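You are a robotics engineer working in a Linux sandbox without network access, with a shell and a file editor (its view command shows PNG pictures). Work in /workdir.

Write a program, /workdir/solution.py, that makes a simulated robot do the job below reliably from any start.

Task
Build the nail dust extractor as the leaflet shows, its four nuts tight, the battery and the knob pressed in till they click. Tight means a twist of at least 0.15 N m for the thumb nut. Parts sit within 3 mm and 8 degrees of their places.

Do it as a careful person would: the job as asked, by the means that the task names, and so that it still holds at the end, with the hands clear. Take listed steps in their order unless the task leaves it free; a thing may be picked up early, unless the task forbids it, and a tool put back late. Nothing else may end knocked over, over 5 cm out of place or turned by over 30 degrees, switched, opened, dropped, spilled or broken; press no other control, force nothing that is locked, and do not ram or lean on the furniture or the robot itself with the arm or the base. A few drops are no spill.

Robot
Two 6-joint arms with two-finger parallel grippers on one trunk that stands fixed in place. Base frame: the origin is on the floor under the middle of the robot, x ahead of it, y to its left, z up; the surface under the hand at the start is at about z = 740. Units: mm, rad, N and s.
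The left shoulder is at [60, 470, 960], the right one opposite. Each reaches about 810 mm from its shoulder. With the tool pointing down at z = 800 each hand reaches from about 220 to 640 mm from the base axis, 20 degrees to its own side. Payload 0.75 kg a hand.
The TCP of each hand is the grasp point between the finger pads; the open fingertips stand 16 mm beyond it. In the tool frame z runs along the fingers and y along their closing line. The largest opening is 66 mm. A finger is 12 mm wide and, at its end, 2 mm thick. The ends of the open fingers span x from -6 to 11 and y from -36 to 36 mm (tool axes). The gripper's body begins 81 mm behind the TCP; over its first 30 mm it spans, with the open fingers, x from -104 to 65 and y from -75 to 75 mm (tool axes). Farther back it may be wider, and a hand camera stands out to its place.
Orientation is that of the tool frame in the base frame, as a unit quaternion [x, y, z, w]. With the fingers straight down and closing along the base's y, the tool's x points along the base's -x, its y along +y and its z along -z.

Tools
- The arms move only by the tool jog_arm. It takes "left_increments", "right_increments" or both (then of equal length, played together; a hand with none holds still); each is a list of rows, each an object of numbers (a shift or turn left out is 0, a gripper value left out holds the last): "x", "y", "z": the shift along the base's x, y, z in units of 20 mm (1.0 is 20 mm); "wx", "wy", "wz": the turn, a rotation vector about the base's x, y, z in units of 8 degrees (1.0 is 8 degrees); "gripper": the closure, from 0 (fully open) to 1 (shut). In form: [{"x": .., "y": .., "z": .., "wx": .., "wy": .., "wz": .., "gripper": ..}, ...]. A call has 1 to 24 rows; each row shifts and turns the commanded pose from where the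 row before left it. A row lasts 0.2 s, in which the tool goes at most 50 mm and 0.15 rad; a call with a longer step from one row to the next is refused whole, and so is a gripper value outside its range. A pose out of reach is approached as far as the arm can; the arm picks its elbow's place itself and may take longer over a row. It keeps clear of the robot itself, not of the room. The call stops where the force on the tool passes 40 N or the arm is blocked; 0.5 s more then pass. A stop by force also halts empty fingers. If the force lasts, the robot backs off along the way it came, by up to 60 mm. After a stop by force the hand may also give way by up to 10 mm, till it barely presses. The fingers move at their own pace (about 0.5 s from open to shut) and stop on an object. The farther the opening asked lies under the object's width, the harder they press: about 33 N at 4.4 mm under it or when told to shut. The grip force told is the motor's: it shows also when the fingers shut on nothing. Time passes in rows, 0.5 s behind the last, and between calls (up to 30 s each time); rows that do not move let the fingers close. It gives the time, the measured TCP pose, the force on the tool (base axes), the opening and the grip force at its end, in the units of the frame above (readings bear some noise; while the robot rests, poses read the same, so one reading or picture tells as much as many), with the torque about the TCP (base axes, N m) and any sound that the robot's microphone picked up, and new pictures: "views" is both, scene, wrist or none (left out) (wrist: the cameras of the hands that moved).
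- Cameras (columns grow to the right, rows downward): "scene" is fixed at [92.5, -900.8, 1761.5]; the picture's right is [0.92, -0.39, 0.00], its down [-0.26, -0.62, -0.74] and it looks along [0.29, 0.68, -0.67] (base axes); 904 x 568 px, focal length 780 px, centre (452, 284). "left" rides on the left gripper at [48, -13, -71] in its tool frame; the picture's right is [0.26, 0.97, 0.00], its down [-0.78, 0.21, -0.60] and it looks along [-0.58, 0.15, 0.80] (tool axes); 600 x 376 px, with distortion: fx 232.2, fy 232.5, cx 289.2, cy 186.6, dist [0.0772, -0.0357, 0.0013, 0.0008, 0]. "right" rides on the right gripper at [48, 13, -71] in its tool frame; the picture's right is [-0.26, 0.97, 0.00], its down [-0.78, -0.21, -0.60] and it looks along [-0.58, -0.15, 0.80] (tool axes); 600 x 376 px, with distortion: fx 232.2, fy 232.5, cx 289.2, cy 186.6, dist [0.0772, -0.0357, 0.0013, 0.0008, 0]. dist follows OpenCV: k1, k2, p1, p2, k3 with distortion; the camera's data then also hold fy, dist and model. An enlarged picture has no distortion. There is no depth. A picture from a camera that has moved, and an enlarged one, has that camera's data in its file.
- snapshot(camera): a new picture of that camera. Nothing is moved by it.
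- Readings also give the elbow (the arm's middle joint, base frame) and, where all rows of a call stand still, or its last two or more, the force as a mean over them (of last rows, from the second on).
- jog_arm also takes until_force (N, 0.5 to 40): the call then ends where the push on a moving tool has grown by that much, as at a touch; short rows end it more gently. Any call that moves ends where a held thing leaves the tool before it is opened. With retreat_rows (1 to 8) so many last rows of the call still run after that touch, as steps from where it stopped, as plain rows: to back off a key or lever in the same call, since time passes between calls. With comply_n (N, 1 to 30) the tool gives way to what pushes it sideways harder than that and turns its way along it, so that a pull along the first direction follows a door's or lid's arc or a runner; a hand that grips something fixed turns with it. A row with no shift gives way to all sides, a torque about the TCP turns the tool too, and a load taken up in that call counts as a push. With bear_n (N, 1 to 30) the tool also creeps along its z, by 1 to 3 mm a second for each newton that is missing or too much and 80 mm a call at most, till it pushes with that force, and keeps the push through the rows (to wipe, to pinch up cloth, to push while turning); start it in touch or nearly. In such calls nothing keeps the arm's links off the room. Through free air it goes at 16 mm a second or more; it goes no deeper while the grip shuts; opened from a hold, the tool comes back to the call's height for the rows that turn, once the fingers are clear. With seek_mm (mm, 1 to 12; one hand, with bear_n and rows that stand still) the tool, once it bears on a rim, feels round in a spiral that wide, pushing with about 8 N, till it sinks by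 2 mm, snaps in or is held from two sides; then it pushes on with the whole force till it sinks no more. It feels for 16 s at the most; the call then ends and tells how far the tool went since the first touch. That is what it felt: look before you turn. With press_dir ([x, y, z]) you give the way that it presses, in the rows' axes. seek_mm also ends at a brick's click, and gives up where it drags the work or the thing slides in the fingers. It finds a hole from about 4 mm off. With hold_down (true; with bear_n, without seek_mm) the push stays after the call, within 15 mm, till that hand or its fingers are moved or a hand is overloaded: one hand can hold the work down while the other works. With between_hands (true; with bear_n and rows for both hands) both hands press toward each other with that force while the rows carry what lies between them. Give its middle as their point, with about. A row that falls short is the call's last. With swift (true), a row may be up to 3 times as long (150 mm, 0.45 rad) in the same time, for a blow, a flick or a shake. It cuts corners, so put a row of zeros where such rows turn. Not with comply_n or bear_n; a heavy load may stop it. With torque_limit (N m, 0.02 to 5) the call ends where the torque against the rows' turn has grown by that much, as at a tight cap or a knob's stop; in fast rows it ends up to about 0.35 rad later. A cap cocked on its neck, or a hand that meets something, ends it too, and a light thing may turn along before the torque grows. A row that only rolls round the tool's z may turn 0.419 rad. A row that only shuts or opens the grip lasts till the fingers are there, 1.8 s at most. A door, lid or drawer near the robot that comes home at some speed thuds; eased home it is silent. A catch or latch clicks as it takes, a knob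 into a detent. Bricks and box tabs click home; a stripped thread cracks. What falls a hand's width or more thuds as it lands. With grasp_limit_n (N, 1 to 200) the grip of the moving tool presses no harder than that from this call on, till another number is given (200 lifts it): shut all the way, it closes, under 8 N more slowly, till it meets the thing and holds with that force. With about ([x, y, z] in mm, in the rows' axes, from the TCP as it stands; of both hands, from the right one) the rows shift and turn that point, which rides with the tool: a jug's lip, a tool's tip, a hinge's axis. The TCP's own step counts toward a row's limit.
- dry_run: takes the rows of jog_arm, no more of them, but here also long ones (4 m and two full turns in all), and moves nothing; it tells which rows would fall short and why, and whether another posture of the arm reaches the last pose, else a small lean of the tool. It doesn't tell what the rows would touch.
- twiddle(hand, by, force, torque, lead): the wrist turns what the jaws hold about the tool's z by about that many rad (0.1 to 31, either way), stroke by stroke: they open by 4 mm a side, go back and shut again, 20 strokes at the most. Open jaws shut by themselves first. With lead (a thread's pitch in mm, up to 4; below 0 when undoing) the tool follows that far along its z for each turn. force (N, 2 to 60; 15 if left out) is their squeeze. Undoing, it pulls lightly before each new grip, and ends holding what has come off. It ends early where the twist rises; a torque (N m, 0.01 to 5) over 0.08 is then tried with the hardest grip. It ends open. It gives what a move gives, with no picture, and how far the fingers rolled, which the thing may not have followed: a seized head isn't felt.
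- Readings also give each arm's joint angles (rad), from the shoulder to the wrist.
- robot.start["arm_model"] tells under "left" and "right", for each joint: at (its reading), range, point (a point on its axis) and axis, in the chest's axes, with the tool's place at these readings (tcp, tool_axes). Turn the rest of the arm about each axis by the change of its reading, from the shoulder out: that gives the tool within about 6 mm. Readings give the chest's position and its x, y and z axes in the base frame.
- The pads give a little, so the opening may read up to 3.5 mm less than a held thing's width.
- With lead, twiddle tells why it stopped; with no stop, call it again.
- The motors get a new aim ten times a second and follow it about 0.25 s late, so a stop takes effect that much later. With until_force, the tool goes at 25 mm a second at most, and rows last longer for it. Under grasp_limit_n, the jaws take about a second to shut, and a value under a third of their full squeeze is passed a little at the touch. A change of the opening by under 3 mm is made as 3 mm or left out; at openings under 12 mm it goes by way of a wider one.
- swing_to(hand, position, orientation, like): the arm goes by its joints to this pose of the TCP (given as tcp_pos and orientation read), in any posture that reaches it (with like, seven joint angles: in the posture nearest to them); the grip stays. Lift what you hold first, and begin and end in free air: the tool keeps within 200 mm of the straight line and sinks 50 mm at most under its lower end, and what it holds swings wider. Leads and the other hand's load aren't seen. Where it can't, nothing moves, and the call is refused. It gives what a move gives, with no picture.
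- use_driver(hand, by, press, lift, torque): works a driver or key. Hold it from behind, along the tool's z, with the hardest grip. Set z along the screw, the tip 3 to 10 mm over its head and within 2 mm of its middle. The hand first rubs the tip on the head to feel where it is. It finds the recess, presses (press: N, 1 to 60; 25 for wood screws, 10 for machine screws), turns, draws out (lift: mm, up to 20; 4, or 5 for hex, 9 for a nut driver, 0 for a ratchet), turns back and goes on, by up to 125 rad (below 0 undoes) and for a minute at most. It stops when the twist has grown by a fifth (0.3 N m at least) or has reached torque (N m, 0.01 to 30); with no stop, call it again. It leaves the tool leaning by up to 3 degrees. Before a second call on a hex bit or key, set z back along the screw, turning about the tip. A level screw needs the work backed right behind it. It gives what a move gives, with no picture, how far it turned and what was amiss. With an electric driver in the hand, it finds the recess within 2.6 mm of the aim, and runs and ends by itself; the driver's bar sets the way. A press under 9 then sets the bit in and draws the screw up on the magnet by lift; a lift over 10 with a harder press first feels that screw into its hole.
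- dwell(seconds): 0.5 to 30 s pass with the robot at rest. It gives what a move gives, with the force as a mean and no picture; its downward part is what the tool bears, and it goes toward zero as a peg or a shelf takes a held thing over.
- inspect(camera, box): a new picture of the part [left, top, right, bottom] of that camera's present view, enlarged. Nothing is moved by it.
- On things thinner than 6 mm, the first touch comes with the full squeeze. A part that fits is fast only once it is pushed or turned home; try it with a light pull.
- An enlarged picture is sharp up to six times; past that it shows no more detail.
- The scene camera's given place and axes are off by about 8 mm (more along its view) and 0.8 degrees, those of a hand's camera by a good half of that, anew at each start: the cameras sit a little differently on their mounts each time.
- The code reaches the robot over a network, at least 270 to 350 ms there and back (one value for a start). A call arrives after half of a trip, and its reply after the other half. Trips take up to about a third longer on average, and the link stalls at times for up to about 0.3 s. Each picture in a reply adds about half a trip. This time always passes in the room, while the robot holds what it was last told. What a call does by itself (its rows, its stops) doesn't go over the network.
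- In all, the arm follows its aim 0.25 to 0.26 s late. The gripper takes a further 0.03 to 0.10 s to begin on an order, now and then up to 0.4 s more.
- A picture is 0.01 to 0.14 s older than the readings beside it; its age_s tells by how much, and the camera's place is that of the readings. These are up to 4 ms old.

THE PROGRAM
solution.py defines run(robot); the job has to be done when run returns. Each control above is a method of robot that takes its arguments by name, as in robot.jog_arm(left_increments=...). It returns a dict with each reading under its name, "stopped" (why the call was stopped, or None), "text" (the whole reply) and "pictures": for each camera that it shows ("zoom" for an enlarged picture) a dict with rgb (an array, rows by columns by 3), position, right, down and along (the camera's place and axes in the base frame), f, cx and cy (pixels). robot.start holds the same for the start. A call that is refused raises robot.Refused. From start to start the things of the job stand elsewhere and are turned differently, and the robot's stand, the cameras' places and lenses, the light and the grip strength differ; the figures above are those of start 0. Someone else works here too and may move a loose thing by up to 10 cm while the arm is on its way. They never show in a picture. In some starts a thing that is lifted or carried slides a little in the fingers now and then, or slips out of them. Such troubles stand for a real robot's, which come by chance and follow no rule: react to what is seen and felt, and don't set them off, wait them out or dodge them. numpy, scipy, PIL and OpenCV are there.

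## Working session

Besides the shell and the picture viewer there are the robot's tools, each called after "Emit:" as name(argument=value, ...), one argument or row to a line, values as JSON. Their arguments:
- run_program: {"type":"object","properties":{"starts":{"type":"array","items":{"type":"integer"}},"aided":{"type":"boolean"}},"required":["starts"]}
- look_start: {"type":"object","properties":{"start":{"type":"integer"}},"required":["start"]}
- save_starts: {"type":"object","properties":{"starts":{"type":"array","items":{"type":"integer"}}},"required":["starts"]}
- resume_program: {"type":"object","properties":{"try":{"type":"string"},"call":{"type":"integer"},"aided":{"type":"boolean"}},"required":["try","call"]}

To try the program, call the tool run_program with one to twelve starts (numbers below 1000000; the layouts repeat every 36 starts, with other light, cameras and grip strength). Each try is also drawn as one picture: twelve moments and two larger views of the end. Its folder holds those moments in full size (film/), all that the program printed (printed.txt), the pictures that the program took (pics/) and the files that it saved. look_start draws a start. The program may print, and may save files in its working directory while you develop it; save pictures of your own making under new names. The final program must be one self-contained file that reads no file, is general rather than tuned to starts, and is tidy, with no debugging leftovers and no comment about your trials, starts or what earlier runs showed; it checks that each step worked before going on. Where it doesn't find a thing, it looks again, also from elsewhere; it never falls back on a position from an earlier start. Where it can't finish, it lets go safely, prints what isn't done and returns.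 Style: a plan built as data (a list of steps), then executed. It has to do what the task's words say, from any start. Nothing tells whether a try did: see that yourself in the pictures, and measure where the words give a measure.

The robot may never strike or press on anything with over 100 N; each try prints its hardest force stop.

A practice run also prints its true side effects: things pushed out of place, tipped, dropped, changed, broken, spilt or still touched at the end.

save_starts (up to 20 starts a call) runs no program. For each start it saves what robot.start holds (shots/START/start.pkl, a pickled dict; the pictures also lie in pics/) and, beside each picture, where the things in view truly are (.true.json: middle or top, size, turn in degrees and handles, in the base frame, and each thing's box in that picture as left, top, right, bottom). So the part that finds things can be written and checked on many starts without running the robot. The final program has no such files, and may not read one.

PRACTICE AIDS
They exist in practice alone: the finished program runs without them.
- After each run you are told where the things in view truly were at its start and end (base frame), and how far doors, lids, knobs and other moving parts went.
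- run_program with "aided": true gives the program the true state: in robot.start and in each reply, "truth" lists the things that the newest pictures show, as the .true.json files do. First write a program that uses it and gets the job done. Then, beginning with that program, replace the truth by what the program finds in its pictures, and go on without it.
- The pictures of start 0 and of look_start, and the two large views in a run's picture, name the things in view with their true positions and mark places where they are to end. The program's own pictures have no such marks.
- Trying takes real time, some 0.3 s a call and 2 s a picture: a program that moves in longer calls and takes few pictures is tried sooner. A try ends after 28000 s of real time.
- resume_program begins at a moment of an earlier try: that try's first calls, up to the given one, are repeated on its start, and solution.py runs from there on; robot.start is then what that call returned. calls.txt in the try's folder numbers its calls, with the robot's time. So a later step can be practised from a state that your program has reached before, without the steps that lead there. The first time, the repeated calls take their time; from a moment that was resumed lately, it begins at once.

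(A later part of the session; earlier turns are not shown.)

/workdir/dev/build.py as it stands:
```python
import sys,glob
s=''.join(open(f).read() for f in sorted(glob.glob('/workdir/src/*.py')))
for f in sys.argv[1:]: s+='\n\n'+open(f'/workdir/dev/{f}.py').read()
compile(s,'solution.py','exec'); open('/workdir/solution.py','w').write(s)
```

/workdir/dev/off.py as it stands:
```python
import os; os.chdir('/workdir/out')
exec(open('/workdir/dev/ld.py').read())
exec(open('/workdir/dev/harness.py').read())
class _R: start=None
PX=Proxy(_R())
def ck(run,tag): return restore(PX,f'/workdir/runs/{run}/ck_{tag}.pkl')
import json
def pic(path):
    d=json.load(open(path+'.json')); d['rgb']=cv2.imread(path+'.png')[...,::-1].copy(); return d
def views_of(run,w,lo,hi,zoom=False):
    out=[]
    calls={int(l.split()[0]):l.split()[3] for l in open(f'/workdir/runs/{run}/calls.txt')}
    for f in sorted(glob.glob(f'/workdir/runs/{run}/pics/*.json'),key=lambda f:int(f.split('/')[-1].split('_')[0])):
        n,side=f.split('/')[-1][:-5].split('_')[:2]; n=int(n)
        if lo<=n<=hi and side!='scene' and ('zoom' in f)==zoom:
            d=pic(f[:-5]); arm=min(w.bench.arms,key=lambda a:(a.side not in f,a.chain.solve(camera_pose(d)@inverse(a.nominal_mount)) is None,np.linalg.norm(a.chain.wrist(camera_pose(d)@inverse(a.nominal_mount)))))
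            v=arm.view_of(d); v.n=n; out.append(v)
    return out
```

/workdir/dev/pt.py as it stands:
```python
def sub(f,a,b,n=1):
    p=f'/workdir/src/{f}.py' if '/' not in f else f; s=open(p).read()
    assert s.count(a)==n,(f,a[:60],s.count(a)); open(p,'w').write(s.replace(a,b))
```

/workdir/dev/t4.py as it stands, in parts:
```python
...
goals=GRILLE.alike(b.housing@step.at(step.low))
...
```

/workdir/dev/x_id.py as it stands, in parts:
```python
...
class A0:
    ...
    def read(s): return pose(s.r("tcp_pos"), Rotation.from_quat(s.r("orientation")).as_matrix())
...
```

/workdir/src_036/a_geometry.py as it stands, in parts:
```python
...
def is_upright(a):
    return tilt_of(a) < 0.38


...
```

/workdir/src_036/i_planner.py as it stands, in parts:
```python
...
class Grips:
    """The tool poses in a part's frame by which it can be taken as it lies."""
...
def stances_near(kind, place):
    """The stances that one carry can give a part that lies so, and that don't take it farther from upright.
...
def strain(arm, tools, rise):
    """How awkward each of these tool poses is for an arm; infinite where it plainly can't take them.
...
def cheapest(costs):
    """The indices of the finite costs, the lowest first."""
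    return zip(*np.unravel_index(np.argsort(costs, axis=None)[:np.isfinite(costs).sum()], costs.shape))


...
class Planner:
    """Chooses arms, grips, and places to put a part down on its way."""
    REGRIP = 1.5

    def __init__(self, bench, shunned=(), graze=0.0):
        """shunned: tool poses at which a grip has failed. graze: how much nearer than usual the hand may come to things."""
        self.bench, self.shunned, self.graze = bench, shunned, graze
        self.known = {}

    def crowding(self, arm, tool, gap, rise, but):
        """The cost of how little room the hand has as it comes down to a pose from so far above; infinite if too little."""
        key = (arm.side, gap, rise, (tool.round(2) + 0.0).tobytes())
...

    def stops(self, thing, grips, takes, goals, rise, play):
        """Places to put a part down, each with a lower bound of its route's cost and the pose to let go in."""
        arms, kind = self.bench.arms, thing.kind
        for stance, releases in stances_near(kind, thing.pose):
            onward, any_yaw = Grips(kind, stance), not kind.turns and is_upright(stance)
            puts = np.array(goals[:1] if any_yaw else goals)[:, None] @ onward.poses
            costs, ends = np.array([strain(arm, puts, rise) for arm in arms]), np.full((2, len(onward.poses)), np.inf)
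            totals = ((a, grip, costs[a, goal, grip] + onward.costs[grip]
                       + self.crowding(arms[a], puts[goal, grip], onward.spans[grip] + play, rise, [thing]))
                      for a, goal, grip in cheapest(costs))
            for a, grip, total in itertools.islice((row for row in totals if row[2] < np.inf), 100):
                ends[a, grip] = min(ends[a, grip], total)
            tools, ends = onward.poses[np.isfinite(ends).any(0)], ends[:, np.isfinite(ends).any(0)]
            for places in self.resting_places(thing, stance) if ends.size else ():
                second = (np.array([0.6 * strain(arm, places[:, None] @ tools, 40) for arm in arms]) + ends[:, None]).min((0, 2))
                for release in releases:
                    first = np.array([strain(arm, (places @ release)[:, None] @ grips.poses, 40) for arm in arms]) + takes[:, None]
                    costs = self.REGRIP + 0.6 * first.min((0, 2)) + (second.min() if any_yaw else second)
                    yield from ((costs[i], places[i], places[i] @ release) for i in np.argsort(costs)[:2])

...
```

```bash
cd /workdir && cat src/b_arm.py
```

```text
# ---------------------------------------------------------------- arms

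class Chain:
    """Kinematics of one arm: waist, shoulder, elbow, forearm roll, wrist pitch and wrist roll."""
    AXES = np.eye(3)[[2, 1, 1, 2, 1, 2]]
    LINKS = np.array([[0, 0, 0], [59.55, 0, 300], [0, 0, 300], [0, 0, 0], [0, 0, 0], [0, 0, 199.7]])

    def __init__(self, model, chest):
        self.shoulder = carry(chest, model["point"][1])
        self.base = chest[:3, :3]

    def unfold(self, q):
        """The tool's pose, and each joint's axis and place."""
        turn, place = self.base, self.shoulder
        axes, places = np.empty((6, 3)), np.empty((6, 3))
        for j in range(6):
            axes[j], places[j] = turn @ self.AXES[j], place
            turn = turn @ spin(self.AXES[j] * q[j])
            place = place + turn @ self.LINKS[j]
        return pose(place, turn), axes, places

    def forward(self, q):
        return self.unfold(q)[0]

    def jacobian(self, q, point):
        """The twist about a point of the tool that each joint makes."""
        tool, axes, places = self.unfold(q)
        return np.vstack([np.cross(axes, carry(tool, point) - places).T, axes.T])

    def wrist(self, tool):
        """The wrist's place, from the shoulder."""
        return (carry(tool, -self.LINKS[5]) - self.shoulder) @ self.base

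    def solve(self, tool):
        """The elbow-up joint angles for a pose; with a straight elbow if it is too far."""
        wrist = self.wrist(tool)
        upper, fore, stretch = np.linalg.norm([self.LINKS[1], self.LINKS[2], wrist], axis=1)
        cosine = np.clip((stretch ** 2 - upper ** 2 - fore ** 2) / (2 * upper * fore), -1, 1)
        bend, crank = np.arccos(cosine), np.arctan2(*self.LINKS[1, [0, 2]])
        pitch = np.arctan2(np.hypot(*wrist[:2]), wrist[2]) - np.arctan2(fore * np.sin(bend), upper + fore * cosine)
        rest = (self.base @ spin([0, 0, heading(wrist)]) @ spin([0, pitch + bend, 0])).T @ tool[:3, :3]
        return np.array([heading(wrist), pitch - crank, bend + crank,
                         heading(rest[:, 2]), tilt_of(rest), np.arctan2(rest[2, 1], -rest[2, 0])])


def finger_corners(side):
    """Cuts through a shut finger from its tip to its root, in the tool frame."""
    cuts = [(16, (-1, 9), (0, 1.5)), (-34, (-20, 19), (4.3, 23)), (-50, (-26, 28), (5.8, 26.3)), (-81, (-20, 20), (7, 26.5))]
    return [(x, side * y, z) for z, xs, ys in cuts for x in xs for y in ys]


FINGERS = {side: [Solid(finger_corners(side)[:8]), Solid(finger_corners(side)[4:])] for side in (1, -1)}
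FINGER_SKIN = Solid(finger_corners(1)).skin(5)
BODY_SKIN = np.vstack([solid.skin(14) for solid in (
    box((-30, 30), (-76, 76), (-110, -81)),
    Solid([(x, y, z) for x, z in ((55, -59), (67, -72), (57, -86), (42, -72)) for y in (-24, 24)]),
    Solid([(x, y, z) for x, z in ((-104, -81), (-118, -112), (-75, -146), (-66, -100)) for y in (-24, 24)]))]
    + [box((-32, 32), (-35, 35), (-225, -130)).corners])
FINGERTIP = np.array([4.0, 0, 16])


def hand_skin(gap):
    finger = FINGER_SKIN + [0, gap / 2, 0]
    return np.vstack([finger, finger * [1, -1, 1], BODY_SKIN])


class Arm:
    """One arm with its hand. All poses that it takes and gives are true ones, as far as it is calibrated."""
    LOWEST, HIGHEST = np.array([-1.5, -1.0, 0.4, -1.5, 0.3, -2.95]), np.array([1.5, 1.2, 2.8, 1.5, 2.12, 2.95])
    STIFFNESS = np.array([200, 270, 230, 60, 90, 20])  # N m per rad
    EASY_ELBOW = 0.66
    HOVER = np.array([0, -0.018, 0, 0, 0, 0])  # lifts the hand by about a centimetre

    def __init__(self, robot, side):
        start = robot.start
        self.robot, self.side, self.reply = robot, side, start
        self.chain = Chain(start["arm_model"][side], pose(start["chest position"], np.transpose(start["chest axes"])))
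        self.lens = start["pictures"][side]
        self.nominal_mount = inverse(self.read_pose()) @ camera_pose(self.lens)
        self.offsets, self.mount, self.slack = np.zeros(6), np.eye(4), 7.0
        self.command, self.aim = self.read_pose(), self.angles
        self.way, self.trim = np.zeros(6), np.zeros(6)
        self.load, self.grip, self.width = None, None, 0.0
        self.adrift, self.clicked = True, False

    def reading(self, name):
        return self.reply[self.side + "_" + name]

    def read_pose(self):
        return pose(self.reading("tcp_pos"), Rotation.from_quat(self.reading("orientation")).as_matrix())

    @property
    def angles(self):
        return self.chain.solve(self.read_pose())

    @property
    def tool(self):
        return self.chain.forward(self.angles + self.offsets)

    @property
    def target(self):
        """The pose that the tool was last sent to."""
        return self.chain.forward(self.aim + self.offsets)

    @property
    def point(self):
        """The point of the tool that has to be exact: its load's foot, or else its fingertips."""
        return FINGERTIP if self.load is None else self.grip[:3, 3]

    @property
    def error(self):
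        """The twist about that point from where the tool is to where it was sent."""
        tool = self.tool
        return twist_between(tool, self.target, carry(tool, self.point))

    @property
    def gap(self):
        return self.reading("finger_gap")

    @property
    def push(self):
        """The downward force, less the joints' friction on the way down."""
        return self.reading("ft_force")[2] - 3.5

    @property
    def twist(self):
        """The torque against a clockwise turn about the upright, as the wrist's roll tells it."""
        axis = self.read_pose()[:3, 2]
        return np.dot(self.reading("ft_torque"), axis) / axis[2]

    def posture(self, tool):
        """Motor angles that bring the tool to a pose; None if it is out of reach."""
        q = self.chain.solve(tool) - self.offsets
        return q if (q > self.LOWEST).all() and (q < self.HIGHEST).all() else None

    def easy_posture(self, tool):
        """The same, but not with the elbow all but straight, as the arm is then unsteady."""
        q = self.posture(tool)
        return q if q is not None and q[2] > self.EASY_ELBOW else None

    def reachable(self, tool):
        q = self.posture(tool)
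        if q is None:
            raise Trouble("the way is out of the %s arm's reach" % self.side)
        return q

    def lifted(self, tool, level, reach):
        """The pose raised to a level, and drawn in till the wrist is within this reach."""
        tool = raised(tool, max(0, level - tool[2, 3]))
        wrist = self.chain.wrist(tool)
        excess = np.hypot(*wrist[:2]) - np.sqrt(reach ** 2 - wrist[2] ** 2)
        return shifted(tool, -max(0, excess) * self.chain.base @ unit(wrist * [1, 1, 0]))

    def skin(self):
        """Points on the hand and on what it holds, in the tool frame."""
        points = hand_skin(self.gap)
        return points if self.load is None else np.vstack([points, carry(self.grip, self.load.kind.skin)])

    def send(self, commands, **options):
        """Plays these commanded poses as rows."""
        rows = []
        for goal in commands:
            for target in line_of(self.command, goal, 48, 0.14):
                twist = twist_between(self.command, target, self.command[:3, 3])
                values = np.r_[twist[:3] / 20, twist[3:] / np.radians(8)]
                rows.append(dict(zip(("x", "y", "z", "wx", "wy", "wz"), values.tolist())))
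                self.command = target
        for first in range(0, len(rows), 24):
            self.jog(rows[first:first + 24], **options)

    def jog(self, rows, **options):
        self.note(self.robot.jog_arm(**{self.side + "_increments": rows}, **options))

    def note(self, reply):
        self.reply = reply
        self.clicked |= any(sound in str(self.reply.get("heard")) for sound in ("snap", "click"))
        if self.reply["stopped"]:
            self.command, self.aim, self.adrift = self.read_pose(), self.angles, True
            raise Stopped(self.reply["stopped"])

    def lead(self, q):
        """By how much each joint has to be led for its sag and for its friction, the way it last went."""
        out = np.hypot(*self.chain.wrist(self.chain.forward(q))[:2])
        sag, friction = np.array([[0, 2.5 - 0.061 * out, -6, 0, 0, 0], [2, 9.7 + 0.0234 * out, 8, 2, 1, 3]])
        return (sag + self.way * friction) / 1000

    def command_for(self, q):
        self.way = np.clip(self.way + (q - self.aim) / 0.0015, -1, 1)
        self.aim = q
        return self.chain.forward(q + self.lead(q) + self.trim)

    def play(self, postures, hold=1):
        commands = [self.command_for(q) for q in postures]
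        self.send(commands + commands[-1:] * hold)

    def follow(self, poses, hold=1):
        self.play([self.reachable(tool) for tool in poses], hold)

    def slide(self, goal, step=20.0):
        """A straight move."""
        self.follow(line_of(self.target, goal, step))

    def turns_for(self, twist, height):
        """Joint turns for a small twist. The wrist makes the level part, as it has the least friction."""
        joints, axes = ([1, 3, 4, 5], [0, 1, 2, 5]) if height else ([3, 4, 5], [0, 1, 5])
        jacobian, turns = self.chain.jacobian(self.angles + self.offsets, self.point), np.zeros(6)
        turns[joints] = np.linalg.solve(jacobian[np.ix_(axes, joints)], twist[axes])
        return turns

    def correct(self, gain, height=True):
        """Trims the next moves by the present error."""
        most = np.array([0, 0.04, 0, 0.07, 0.04, 0.07])
        self.trim = np.clip(self.trim + gain * self.turns_for(self.error, height), -most, most)

    def deflect(self, turns):
        """Commands the joints off their aim by each of these turns, one after the other."""
        self.send([self.chain.forward(self.aim + self.lead(self.aim) + self.trim + turn) for turn in turns])

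    def wiggle(self, radius):
        """Circles once round the aim, as one feels for a hole."""
        shifts = [*radius * compass(10), radius * compass(1)[0], 0 * UP, 0 * UP]
        self.deflect([self.turns_for(np.r_[shift, 0, 0, 0], False) for shift in shifts])

    def descend(self, goal, tolerance=0.7):
        """Comes down to a pose through what should be free air, more exactly with each stage."""
        height = self.target[2, 3] - goal[2, 3]
        stages = [stage for stage in (80, 60, 42, 28, 14, 9, 5, 2) if stage < height - 3]
        for stage in stages + [0]:
            self.slide(raised(goal, stage), 6)
            if self.push > 10:
                raise Trouble("something is in the way of the %s hand" % self.side)
            if stage:
                self.correct(0.85 if stage == stages[0] else 0.5, stage > 3)
        for _ in range(5):
            error = self.error
            if self.push < 6 and (np.hypot(*error[:2]) > tolerance or abs(error[5]) > tolerance / 75):
                self.correct(0.6, False)
                self.play([self.aim], 0)
        if np.linalg.norm(self.error[:3]) > 9:
            self.adrift = True
            raise Trouble("the %s hand doesn't get where it is sent" % self.side)

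    def dip(self, goal):
        """Comes down to a pose from a hover, by the shoulder alone, and over again while it misses."""
        q = self.reachable(goal)
        for _ in range(4):
            self.play([q + share * self.HOVER for share in (1, 1, 0.5, 0)])
            miss = np.linalg.norm(self.error[:3])
            self.correct(0.6)
            if miss < 2.2:
                break

    def sink(self, height, step, force):
        """Goes straight down step by step; tells whether it got to the height before it pushed with the force."""
        while self.tool[2, 3] > height:
            if self.push > force or self.error[2] < -8 - 2 * force:
                return False
            self.follow([raised(self.target, -min(step, max(1, self.tool[2, 3] - height + 0.5)))])
        return True

    def drag(self, shift):
        """Moves the hand by a shift against a load, which makes the soft arm lag."""
        goal = self.tool[:3, 3] + shift
        while (goal - self.tool[:3, 3]) @ unit(shift) > 2:
            if np.linalg.norm(self.error[:3]) > 40:
                raise Trouble("the %s hand's load doesn't slide" % self.side)
            rest = goal - self.tool[:3, 3]
            self.slide(shifted(self.target, np.r_[min(12, np.linalg.norm(rest)) * unit(rest[:2]), 0.5 * rest[2]]), 4)
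        self.slide(pose(self.tool[:3, 3], self.target[:3, :3]), 4)

    def bear(self, force):
        """Pushes straight down with the fingertips, from the height that they have got to."""
        self.aim = self.reachable(raised(self.target, -max(0, self.error[2])))
        torques = -force * self.chain.jacobian(self.aim + self.offsets, FINGERTIP)[2] / 1000
        self.deflect([torques / self.STIFFNESS] * 2)

    def rise(self, height):
        """Goes straight up, by as much of this height as the reach allows."""
        start = raised(self.target, max(0, -self.error[2]))
        poses = itertools.takewhile(lambda tool: self.posture(tool) is not None, line_of(start, raised(start, height), 7))
        self.play([self.posture(tool) for tool in poses] or [self.aim])

    def relieve(self):
        """Ends the push without lifting."""
        q = self.posture(raised(self.target, max(0, -self.error[2])))
        self.aim = self.aim if q is None else q
        self.play([self.aim], 0)

    def anchor(self):
        """Makes the commanded pose known exactly. Free air only."""
        goal = self.chain.forward(self.aim + self.lead(self.aim))
        with contextlib.suppress(self.robot.Refused):
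            self.note(self.robot.swing_to(hand=self.side, position=goal[:3, 3].tolist(),
                                          orientation=Rotation.from_matrix(goal[:3, :3]).as_quat().tolist(),
                                          like=list(self.reading("joint angles"))))
            self.command, self.adrift = goal, False

    def open_to(self, gap, **options):
        self.jog([{"gripper": float(np.clip(1 - gap / 66, 0, 1))}], **options)

    def camera(self, tool):
        return tool @ self.nominal_mount @ self.mount

    def view_of(self, picture):
        q = self.chain.solve(camera_pose(picture) @ inverse(self.nominal_mount))
        tool = self.chain.forward(q + self.offsets)
        view = View(picture, self.camera(tool))
        view.tool, view.angles = tool, q
        view.covers = [(solid, tool @ pose([0, side * self.gap / 2, 0]), self.slack)
                       for side in (1, -1) for solid in FINGERS[side]]
        view.load, view.grip = self.load, self.grip
        return view

    def look(self):
        return self.view_of(self.robot.snapshot(camera=self.side)["pictures"][self.side])

    def zoom(self, points, margin=6):
        """An enlarged picture of the place that these points span."""
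        pixels = View(self.lens, self.camera(self.tool)).project(np.asarray(points, float))
        size = np.array(self.lens["rgb"].shape[1::-1])
        low, high = np.clip(pixels.min(0) - margin, 0, size - 30), np.clip(pixels.max(0) + margin, 30, size)
        box_ = [int(value) for value in (*low, *np.maximum(high, low + 30))]
        return self.view_of(self.robot.inspect(camera=self.side, box=box_)["pictures"]["zoom"])


class Stopped(Trouble):
    """A move that the robot cut short."""
```

```bash
cd /workdir && ls -lt dev | head -30; cat dev/t2.py | head -60; ls runs/*/ck_00.pkl | awk -F/ '{print $2}' | tr '\n' ' '
```

```text
total 460
-rw-r--r-- 1 agent agent 1009 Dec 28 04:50 t5.py
-rw-r--r-- 1 agent agent 1544 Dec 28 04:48 t4.py
-rw-r--r-- 1 agent agent  675 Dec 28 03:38 smoke.py
-rw-r--r-- 1 agent agent 4055 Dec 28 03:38 x_log.py
-rw-r--r-- 1 agent agent  919 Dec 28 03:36 t3.py
-rw-r--r-- 1 agent agent  589 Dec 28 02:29 t2.py
-rw-r--r-- 1 agent agent 1020 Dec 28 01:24 t1.py
-rw-r--r-- 1 agent agent 1003 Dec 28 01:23 r8.py
-rw-r--r-- 1 agent agent  952 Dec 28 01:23 r7.py
-rw-r--r-- 1 agent agent 1243 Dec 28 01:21 q2.py
-rw-r--r-- 1 agent agent  782 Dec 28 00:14 k6.py
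-rw-r--r-- 1 agent agent 1101 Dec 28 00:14 k4.py
-rw-r--r-- 1 agent agent  458 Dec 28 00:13 k5.py
-rw-r--r-- 1 agent agent  816 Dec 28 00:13 q1.py
-rw-r--r-- 1 agent agent  853 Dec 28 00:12 v2.py
-rw-r--r-- 1 agent agent  578 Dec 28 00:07 p4.py
-rw-r--r-- 1 agent agent 3963 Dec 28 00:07 harness.py
-rw-r--r-- 1 agent agent  172 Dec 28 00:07 pt.py
-rw-r--r-- 1 agent agent  737 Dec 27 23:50 r6.py
-rw-r--r-- 1 agent agent 1084 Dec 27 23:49 d2.py
-rw-r--r-- 1 agent agent  395 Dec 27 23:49 d1.py
-rw-r--r-- 1 agent agent 1062 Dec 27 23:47 x_dry.py
-rw-r--r-- 1 agent agent  763 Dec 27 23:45 r5.py
-rw-r--r-- 1 agent agent  413 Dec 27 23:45 r4.py
-rw-r--r-- 1 agent agent  706 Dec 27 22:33 x_full.py
-rw-r--r-- 1 agent agent  692 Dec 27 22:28 p9.py
-rw-r--r-- 1 agent agent  203 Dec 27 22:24 map2.py
-rw-r--r-- 1 agent agent  786 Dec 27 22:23 w4.py
-rw-r--r-- 1 agent agent 1441 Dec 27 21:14 r3.py
exec(open('/workdir/dev/off.py').read())
import time
step=PLAN[3]
def lean_of(T): return np.degrees(np.arccos(-T[2,2].clip(-1,1)))
for tag in ('03','18'):
    w=ck('034_start32',tag); b=w.bench
    th=b.loose(DAMPER)[0]
    for k in range(4):
        t=time.time();how=step.next_carry(Planner(b))
        print(tag,how and (how.arm.side,round(how.cost,1),'lean %.0f->%.0f'%(lean_of(th.pose@how.grip),lean_of(how.goal@how.grip)),how.stop is None or (how.stop[:3,3],round(tilt_of(how.stop),2))),'%.1fs'%(time.time()-t))
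        if not how or how.stop is None: break
        th.pose=how.stop
027_start1 027_start2 027_start6 028_start0 028_start1 028_start10 028_start16 028_start19 028_start22 028_start25 028_start26 028_start27 028_start28 028_start3 028_start7 029_start0 029_start1 029_start15 029_start5 029_start7 030_start1 030_start15 030_start25 031_start10 031_start11 031_start12 031_start13 031_start14 031_start17 031_start2 031_start26 031_start4 031_start6 031_start8 033_start12 033_start14 033_start16 033_start17 033_start18 033_start19 033_start20 033_start21 033_start22 033_start23 033_start3 033_start9 034_start19 034_start24 034_start27 034_start28 034_start29 034_start30 034_start31 034_start32 034_start33 034_start34 034_start35 034_start7 035_start36 035_start37 035_start41 035_start48 035_start49 035_start51 035_start53 035_start55 035_start59 035_start61 035_start68 035_start70 037_start108 037_start110 037_start111 037_start112 037_start114 037_start115 037_start116 037_start117 037_start118 037_start119 037_start129 037_start136 
```

```bash
cd /workdir && cat dev/x_dry.py dev/d1.py dev/d2.py dev/q2.py dev/harness.py; cat src/h_finder.py
```

```text
def main(P):
    b=Bench(P); rng=np.random.default_rng(1); out=[]
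    for arm in b.arms:
        arm.anchor()
    for arm in b.arms:
        sgn=1 if arm.side=='left' else -1
        b.lay_out(flat([900,0,740])); b.props={}
        b.travel(arm,hand_pose((400,sgn*250,900)))
        n=0
        while n<450:
            T=hand_pose(rng.uniform([215,-150,755],[360,600,900])*[1,sgn,1],rng.uniform(-2.2,2.2)-sgn*0.5,rng.uniform(-0.6,0.85))@pose(axes=spin([rng.normal(0,0.12),0,0]))
            q=arm.posture(T)
            if q is None: continue
            n+=1; rows=[]; cur=arm.command; q0=arm.chain.solve(cur)
            for s in (0.33,0.66,1):
                t=arm.chain.forward(q0+(q-q0)*s); tw=twist_between(cur,t,cur[:3,3]); cur=t
                rows.append(dict(zip(("x","y","z","wx","wy","wz"),np.r_[tw[:3]/20,tw[3:]/np.radians(8)].tolist())))
            try: r=P._r.dry_run(**{arm.side+'_increments':rows})['text']
            except P.Refused as e: r='REF '+str(e)
            out.append((arm.side,q,T,r))
    pickle.dump(out,open('dry.pkl','wb'))
exec(open('/workdir/dev/off.py').read())
import re,collections
np.set_printoptions(suppress=True,precision=2,linewidth=220)
D=pickle.load(open('/workdir/runs/032_start17/dry.pkl','rb'))
if __name__=='__main__':
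  C=collections.Counter(re.sub(r'-?[\d.]+','#',d[3])[:330] for d in D)
  for k,n in C.most_common(7): print(n,k.replace('\n',' | '))
  print([d[3] for d in D if 'itself' in d[3]][:2])
exec(open('/workdir/dev/d1.py').read().split('if __name__')[0])
S=hand_skin(66); bad=np.array(['short' in d[3] for d in D]); P=np.array([carry(d[2],S) for d in D])
res=[]
for X in range(150,250,5):
  for Z in range(790,900,5):
    d=np.maximum(P[...,0]-X,P[...,2]-Z).min(1); res.append((((d<0)!=bad).sum(),((d<0)&~bad).sum(),((d>=0)&bad).sum(),X,Z))
print(sorted(res)[:8]); print(sorted(r for r in res if r[2]==0)[:5]); print(sorted(r for r in res if r[2]<=3)[:5])
X,Z=sorted(res)[0][3:]
d=np.maximum(P[...,0]-X,P[...,2]-Z); 
for i in np.flatnonzero(bad&(d.min(1)>0)): print(D[i][0],D[i][2][:3,3].round(),D[i][1],d[i].min().round(),S[d[i].argmin()].round(),P[i,d[i].argmin()].round(),re.findall(r'by [\d.]+ mm',D[i][3]))
w=ck('031_start17','00'); a=w.bench.arms[0]
for f,k,side in (('031_start17',192,0),('031_start17',195,0),('031_start10',912,1),('031_start9',-1,0)):
    r=pickle.load(open(f'/workdir/runs/{f}/rec.pkl','rb'))[k]; a=w.bench.arms[side]
    for q in (r[2],r[5]): p=carry(a.chain.forward(q),S); print(f,np.maximum(p[:,0]-X,p[:,2]-Z).min().round(),end=' ')
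    print()
import sys,re,glob,collections
import numpy as np
D=collections.defaultdict(list)
for run in sys.argv[1:]:
  for f in sorted(glob.glob(f'/workdir/runs/{run}_start*/log.txt')):
    kind=None; loads=[]; wig=0
    L=[l for l in open(f) if '  fit' not in l and 'TEXT' not in l]
    for i,l in enumerate(L):
        m=re.match(r'STEP \d+ the (.*) at',l)
        if m: kind=m.group(1); wig=0
        m=re.match(r'   load q(\S+) tilt (\S+)',l)
        if m: loads.append((float(m.group(1)),float(m.group(2))))
        if 'wiggle' in l: wig+=1
        m=re.match(r'   insert (\S+) over (\S+) .*push (\S+)',l)
        if m:
            D[kind].append((f.split('/')[-2][4:],m.group(1)[0],float(m.group(2)),loads[-1][1] if 'load' in L[i-1] else None,loads[-2][1] if 'load' in L[i-1] else loads[-1][1],wig,'S' if L[i+1].startswith('   sighted') else '-')); wig=0
for k,v in D.items():
    ok=[x for x in v if x[1]=='T' and x[6]=='S']
    print(k,len(v),'over',np.percentile([x[2] for x in ok],[0,50,90,100]).round(1),'tilt',np.percentile([x[3] for x in ok],[50,90,100]).round(1),'before',np.percentile([x[4] for x in ok],[50,90,100]).round(1),'wiggled',sum(x[5]>0 for x in v))
    for x in v:
        if x[1]!='T' or x[6]!='S' or x[5]>0: print('     ',x)
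import pickle,time,os,traceback
np.set_printoptions(suppress=True,precision=1,linewidth=220)
LOG=open('log.txt','w')
def log(*a): print(*a,file=LOG,flush=True)
DEG=np.array([1,1,1,57.3,57.3,57.3])
def keep(v,gap=66): return dict(rgb=v.rgb,pose=v.pose,f=v.focal,c=v.centre,lens=v.lens,tool=v.tool,gap=gap)
class Proxy:
    def __init__(s,r): s._r=r; s.start=r.start; s.Refused=getattr(r,'Refused',None); s.n=0; s.last=r.start
    def __getattr__(s,name):
        f=getattr(s._r,name)
        def call(**k):
            s.n+=1; r=f(**k); s.last=r
            if r.get('stopped'): log('   STOP',s.n,name,r['stopped'])
            odd=[l for l in r['text'].split('\n') if l and not l.startswith(('left','right','time','chest'))]
            if odd and name not in('snapshot','inspect'): log('   TEXT',s.n,odd)
            return r
        return call
SHAPES=dict(robot=ROBOT_DECK,housing=HOUSING,walls=WALLS,zone=LEAFLET_ZONE,**{n:p[0] for n,p in PROPS.items()})
def plain(o,memo):
    if isinstance(o,Proxy): return ('@robot',)
    if isinstance(o,Step): return ('@step',PLAN.index(o))
    if isinstance(o,Kind): return ('@kind',o.name)
    if isinstance(o,(list,tuple)): return type(o)(plain(x,memo) for x in o)
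    if isinstance(o,dict): return {plain(k,memo):plain(x,memo) for k,x in o.items()}
    if isinstance(o,Shape): return ('@shape',[n for n,x in SHAPES.items() if x is o][0])
    if type(o).__name__ in globals() and hasattr(o,'__dict__'):
        if id(o) in memo: return ('@ref',id(o))
        memo[id(o)]=o; return ('@obj',id(o),type(o).__name__,plain(o.__dict__,memo))
    return o
def unplain(o,memo,robot):
    if isinstance(o,tuple) and o and isinstance(o[0],str) and o[0][:1]=='@':
        if o[0]=='@robot': return robot
        if o[0]=='@step': return PLAN[o[1]]
        if o[0]=='@kind': return [k for k in KIT if k.name==o[1]][0]
        if o[0]=='@shape': return SHAPES[o[1]]
        if o[0]=='@mat': return None
        if o[0]=='@ref': return memo[o[1]]
        x=object.__new__(globals()[o[2]]); memo[o[1]]=x; x.__dict__.update(unplain(o[3],memo,robot)); return x
    if isinstance(o,(list,tuple)): return type(o)(unplain(x,memo,robot) for x in o)
    if isinstance(o,dict): return {unplain(k,memo,robot):unplain(x,memo,robot) for k,x in o.items()}
    return o
def checkpoint(P,w,tag):
    pickle.dump((P.n,plain(w,{})),open(f'ck_{tag}.pkl','wb')); log(f'CK {tag} call {P.n} t {max(a.reply["time"] for a in w.bench.arms)}')
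def restore(P,path):
    P.n,d=pickle.load(open(path,'rb')); return unplain(d,{},P)
def overlay(v,shape,P,name,text=''):
    im=v.rgb[...,::-1].copy()
    for p in edge_pixels(v,shape,P)[1]: cv2.circle(im,(int(p[0]*16),int(p[1]*16)),12,(0,0,255),-1,cv2.LINE_AA,4)
    cv2.putText(im,text,(3,14),0,.5,(0,255,255),1); cv2.imwrite(name+'.jpg',im)

def run(robot):
    global PX
    PX=Proxy(robot)
    try: main(PX)
    except Exception: log(traceback.format_exc()); print(traceback.format_exc()[-300:])
    pickle.dump(REC,open('rec.pkl','wb'))
def peek(arm,pts,shapes=(),name='p'):
    v=arm.zoom(pts); im=v.rgb[...,::-1].copy()
    for shape,P in shapes:
        for p in edge_pixels(v,shape,P)[1]: cv2.circle(im,(int(p[0]*16),int(p[1]*16)),12,(0,0,255),-1,cv2.LINE_AA,4)
    cv2.imwrite('f_%04d%s.jpg'%(PX.n,name),im); return v
_refit=refit; TRACE=[0]; REC=[]
def refit(views,kind,guess,doubt,blurs=Fit.NEAR):
    f=_refit(views,kind,guess,doubt,blurs)
    if TRACE[0]:
        log('   fit',kind.name,'q%.2f'%f.quality,f.count,twist_between(guess,f.pose,guess[:3,3])*DEG); overlay(views[0],kind.shape,f.pose,'f_%04d'%PX.n,kind.name)
    return f
_play=Arm.play
def play(self,*a,**k):
    _play(self,*a,**k)
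    REC.append((self.side,self.chain.solve(self.command),self.angles,np.r_[self.reading('ft_force'),self.reading('ft_torque')],self.way.copy(),self.aim))
    if TRACE[0]>1: log('     ',PX.n,'z%.1f'%self.target[2,3],'err',self.error*DEG,'F',np.array(self.reading('ft_force')),'gap',self.gap)
Arm.play=play


def around(middle, half):
    return np.array([middle + half * np.array([x, y, 0]) for x in (-1, 1) for y in (-1, 1)])


def stride_of(views, kind, place):
    """The size in pixels of the smallest detail worth fitting."""
    scale = min(view.focal[0] / view.depth(place[:3, 3]) for view in views)
    return float(np.clip(scale * kind.shape.step / 3.5, 1, 2.5))


def evidence(fit, kind):
    """Grows with the length of the edges that the pictures bear out, and shrinks with that of the others."""
    return (fit.support - 0.45 * fit.count) * kind.shape.step


def refit(views, kind, guess, doubt, blurs=Fit.NEAR):
    return Fit(views, kind.shape, guess, doubt, blurs, stride=stride_of(views, kind, guess))


def rivals_at(view, spot, kinds, reach):
    """The best fits near a spot of these kinds of parts, in the ways that they may lie, each with its kind."""
    rivals = []
    for kind in kinds:
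        places = grid(spot - 7 * UP, reach, reach, kind.shape.step * 1.5)
        for stance in sorted(kind.stances + kind.leanings, key=lambda stance: not is_level(stance)):
            if not is_level(stance) and any(fit.quality > 0.72 and is_level(fit.pose) for fit, other in rivals if other is kind):
                break
            span = 2 * np.pi / ((kind.turns or 99) if is_level(stance) else 1)
            doubt = spread([3, 3, 5], [1.5, 1.5, 8] if is_level(stance) and not kind.turns else [6, 6, 8])
            guesses = search([view], kind.shape, places, np.arange(0, span, 0.13 if kind.turns else 0.26), 4, 3, stance)
            fits = [refit([view], kind, guess, doubt, Fit.WIDE) for _, guess in guesses]
            rivals += [(fit, kind) for fit in sorted(fits, key=lambda fit: -evidence(fit, kind))[:2] if fit.quality > 0.38]
    return sorted(rivals, key=lambda rival: -evidence(*rival))[:8]


def settled(views, kind, guess):
    """The fit to several views; a level one, unless a tilted one is clearly better."""
    fit = refit(views, kind, guess, spread([4, 4, 6], 8), Fit.WIDE)
    middle, upright = carry(fit.pose, kind.middle), fit.pose[:3, np.abs(fit.pose[2, :3]).argmax()]
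    if not kind.turns and abs(fit.pose[2, 2]) < 0.7:
        level = flat(middle, heading(fit.pose[:3, 2])) @ pose(axes=kind.stances[1][:3, :3]) @ pose(-kind.middle)
    else:
        level = nudged(fit.pose, np.r_[0, 0, 0, np.cross(upright * np.sign(upright[2]), UP)], middle)
    level = refit(views, kind, level, spread(3, [0.05, 0.05, 5]))
    for joint in fit, level:
        singles = [refit([view], kind, joint.pose, spread(1, 0.2)) for view in views]
        joint.support, joint.count = sum(single.support for single in singles), sum(single.count for single in singles)
    return level if level.support > 0.96 * fit.support else fit


def verdict(views, rivals):
    """The rival that the views bear out best. A part is taken to stand upright unless they clearly tell otherwise."""
    def weight(rival):
        return evidence(*rival) * (1.0 if is_upright(rival[0].pose) else 0.85)
    return max(((settled(views, kind, fit.pose), kind) for fit, kind in rivals), key=weight)


class Finder:
    """Finds the parts on the table."""
    GOOD = 0.52

    def __init__(self, bench):
        self.bench = bench

    def missing(self, kind):
        return KIT[kind] - sum(thing.kind is kind for thing in self.bench.things)

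    def unexplained(self, eye, spot, kind):
        """Where a part lies that shows in line with a spot on the table; None if what is known explains it."""
        bench = self.bench
        ray = spot + np.outer(np.arange(108, -7, -3), (eye - spot) / (eye - spot)[2])
        if not bench.in_sight(eye, spot[None], {*bench.props, *bench.things} - {"leaflet"}).all() or any(
                np.linalg.norm(ray - thing.middle, axis=1).min() < thing.kind.radius + 7
                for thing in bench.things if kind.colour and thing.kind.colour == kind.colour):
            return None
        blocked = np.flatnonzero(bench.room(ray[:-2], MATS, 4) < 3)
        spot = ray[max(0, blocked[0] - 2)] if len(blocked) else spot
        return spot if (np.abs(spot - bench.middle - [35, -20, 0])[:2] < [310, 600]).all() else None

    def colour_clues(self, views, colour):
        clues = []
        for view in views:
            for name, pixel, area in view.patches():
                spot = view.on_level(pixel, TABLE + 12)
                if name == colour and PATCH_AREAS[name][0] < area < PATCH_AREAS[name][1]:
                    clues.append((area * min(1, (380 / np.linalg.norm(spot - view.eye)) ** 6), view.eye, spot[0]))
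        spots, weights = np.reshape([clue[2] for clue in clues], (-1, 3)), np.array([clue[0] for clue in clues])
        for _, eye, spot in clues:
            near = np.linalg.norm(spots - spot, axis=1) < 0.4 * np.sqrt(PATCH_AREAS[colour][1])
            yield weights[near].sum(), eye, weights[near] @ spots[near] / weights[near].sum()

    def edge_clues(self, views, kind):
        free = grid(self.bench.middle + [0, -20, 10], 200, 560, 9)
        free = free[self.bench.room(free, MATS, 15, 0) > 14]
        for view in views:
            spots = free[view.shows(free) & (np.linalg.norm(free - view.eye, axis=1) < 430)]
            if len(spots):
                score, place = search([view], kind.shape, spots, np.radians(np.arange(0, 180, 10)), 1, 3)[0]
                yield score, view.eye, place[:3, 3] + 4 * UP

    def examine(self, spot, kinds):
        """Looks at a spot from two sides; gives the part of these kinds that lies there, if any."""
        radius = max(kind.radius for kind in kinds)
        first, arm = self.close_up(spot, radius, 18 + 0.45 * radius)
        rivals = rivals_at(first, spot, kinds, 10 + 0.45 * radius)
        if not rivals:
            return None
        fit, kind = rivals[0]
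        second, _ = self.close_up(carry(fit.pose, kind.middle), kind.radius, 22, [first.eye], [arm])
        fit, kind = verdict([first, second], rivals)
        return Thing(kind, fit.pose) if fit.quality > self.GOOD else None

    def close_up(self, spot, radius, margin, unlike=(), arms=None):
        arm, tool = self.bench.vantage(spot, 165 + 1.9 * radius, unlike, arms)
        self.bench.travel(arm, tool)
        return arm.zoom(around(spot, radius + margin)), arm

    def gather(self, views, kinds, height):
        """Follows up what these views show of the missing parts, up to a height above the table."""
        for kind in kinds:
            if not self.missing(kind):
                continue
            clues = self.colour_clues(views, kind.colour) if kind.colour else self.edge_clues(views, kind)
            tried = []
            for _, eye, spot in sorted(clues, key=lambda clue: -clue[0]):
                if not self.missing(kind) or len(tried) >= KIT[kind] + 6:
                    break
                spot = self.unexplained(eye, spot, kind)
                if spot is not None and spot[2] < TABLE + height and all(
                        np.linalg.norm(spot - other) > 8 + 0.4 * kind.radius for other in tried):
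                    tried.append(spot)
                    self.follow_up(spot, kind)

    def follow_up(self, spot, kind):
        kinds = [other for other in KIT if other is kind or kind.colour and other.colour == kind.colour and self.missing(other)]
        try:
            thing = self.examine(spot, kinds)
        except Stopped:
            raise
        except Trouble:
            return
        if thing and self.bench.room(thing.middle[None], MATS, ground=0).min() > 2:
            self.bench.things.append(thing)

    def survey(self):
        """The first look over the table."""
        bench = self.bench
        views = list(sweep(bench, work_space(bench, 15), 50))
        bench.props.update(find_props(bench, views))
        spots = work_space(bench, 15)
        for view in views:
            spots = spots[~(shows_well(view, spots) & bench.in_sight(view.eye, spots, MATS))]
        self.gather([*views, *sweep(bench, spots, 25)], KIT, 15)
        for _ in range(2):
            self.search(KIT, bench.middle, 700, 15)

    def search(self, kinds, near, reach, height):
        """Looks for the missing parts of these kinds within reach of a place."""
        if any(self.missing(kind) for kind in kinds):
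            spots = work_space(self.bench, height)
            spots = spots[np.linalg.norm((spots - near)[:, :2], axis=1) < reach]
            self.gather(list(sweep(self.bench, spots, len(spots) // 80)), kinds, height)
```

```bash
cd /workdir && cat > /tmp/p1.py <<'E'
exec(open('/workdir/dev/pt.py').read())
sub('i_planner','''    def stops(self, thing, grips, takes, goals, rise, play):
        """Places to put a part down, each with a lower bound of its route's cost and the pose to let go in."""
        arms, kind = self.bench.arms, thing.kind
        for stance, releases in stances_near(kind, thing.pose):
            onward, any_yaw = Grips(kind, stance), not kind.turns and is_upright(stance)
            puts = np.array(goals[:1] if any_yaw else goals)[:, None] @ onward.poses
            costs, ends = np.array([strain(arm, puts, rise) for arm in arms]), np.full((2, len(onward.poses)), np.inf)
            totals = ((a, grip, costs[a, goal, grip] + onward.costs[grip]
                       + self.crowding(arms[a], puts[goal, grip], onward.spans[grip] + play, rise, [thing]))
                      for a, goal, grip in cheapest(costs))
            for a, grip, total in itertools.islice((row for row in totals if row[2] < np.inf), 100):
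                ends[a, grip] = min(ends[a, grip], total)
            tools, ends''','''    def put_costs(self, thing, grips, goals, rise, play):
        """For each arm, the cost of putting a part at one of the goals by each grip; a guess for all but the easiest."""
        puts, found = np.array(goals)[:, None] @ grips.poses, 0
        costs = np.array([strain(arm, puts, rise) for arm in self.bench.arms]) + grips.costs + self.GUESS
        for a, goal, grip in cheapest(costs):
            crowding = self.crowding(self.bench.arms[a], puts[goal, grip], grips.spans[grip] + play, rise, [thing])
            costs[a, goal, grip] += crowding - self.GUESS
            found += crowding < np.inf
            if found == 100:
                break
        return costs.min(1)

    def stops(self, thing, grips, takes, goals, rise, play):
        """Places to put a part down, each with a lower bound of its route's cost and the pose to let go in."""
        arms, kind = self.bench.arms, thing.kind
        for stance, releases in stances_near(kind, thing.pose):
            onward, any_yaw = Grips(kind, stance), not kind.turns and is_upright(stance)
            ends = self.put_costs(thing, onward, goals[:1] if any_yaw else goals, rise, play)
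            tools, ends''')
sub('i_planner','''    REGRIP = 1.5
''','''    REGRIP, GUESS = 1.5, 1.0
''')
E
python /tmp/p1.py && python dev/build.py && cat dev/ld.py | head -5 && python dev/t4.py
```

```text
import pickle,cv2,numpy as np,sys,glob
for f in sorted(glob.glob('/workdir/src/*.py')): exec(compile(open(f).read(),f,'exec'))
sys.path.insert(0,'/workdir/dev')
from plot import grid as tile, plot
np.set_printoptions(suppress=True,precision=2,linewidth=200)
[('wrist rest', array([ 386., -234.,  762.])), ('battery', array([ 521., -188.,  769.])), ('grille', array([592., -80., 764.])), ('knob', array([ 545., -274.,  756.])), ('nut', array([466., -43., 755.])), ('nut', array([416., -76., 755.])), ('nut', array([376.,  63., 748.])), ('nut', array([318., -16., 747.]))]
{'robot': (array([0., 0., 0.]), 0), 'housing': (array([494., 186., 740.]), -2), 'walls': (array([518., 160., 740.]), 0), 'leaflet': (array([732., 135., 740.]), -5), 'left mat': (array([500., 437., 740.]), 0), 'right mat': (array([ 531., -135.,  740.]), -7)}
[('left', array([ 0., -0., -0., -0.,  0.,  0.])), ('right', array([ 0.,  0., -0., -0., -0.,  0.]))]
take min [inf 0.7] [ 0 76]
takes [inf 0.7] [ 0 47]
takes free [inf 0.7] [ 0 63]
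left put 3.756865005991039e-05 754
right put inf 0
   free ('right', np.float64(4.1), 'lean 20->20', (array([418., -90., 748.]), np.float64(0.0))) 0.8s
   now None 0.9s
([<__main__.Thing object at 0x7fd79b512250>, <__main__.Thing object at 0x7fd79b512140>, <__main__.Thing object at 0x7fd79b501be0>, <__main__.Thing object at 0x7fd79b7b7250>], [array([591.9, -80.4, 764.1]), array([417.9, -90.4, 748. ])]) 6.3925580978393555
(array([-85.,   0.,   0.]), [<__main__.Thing object at 0x7fd79b374050>]) 28.045620441436768
at start (array([-85.,   0.,   0.]), [<__main__.Thing object at 0x7fd79b55f0e0>, <__main__.Thing object at 0x7fd79b55f310>, <__main__.Thing object at 0x7fd79b55f4d0>]) 56.579121828079224
```

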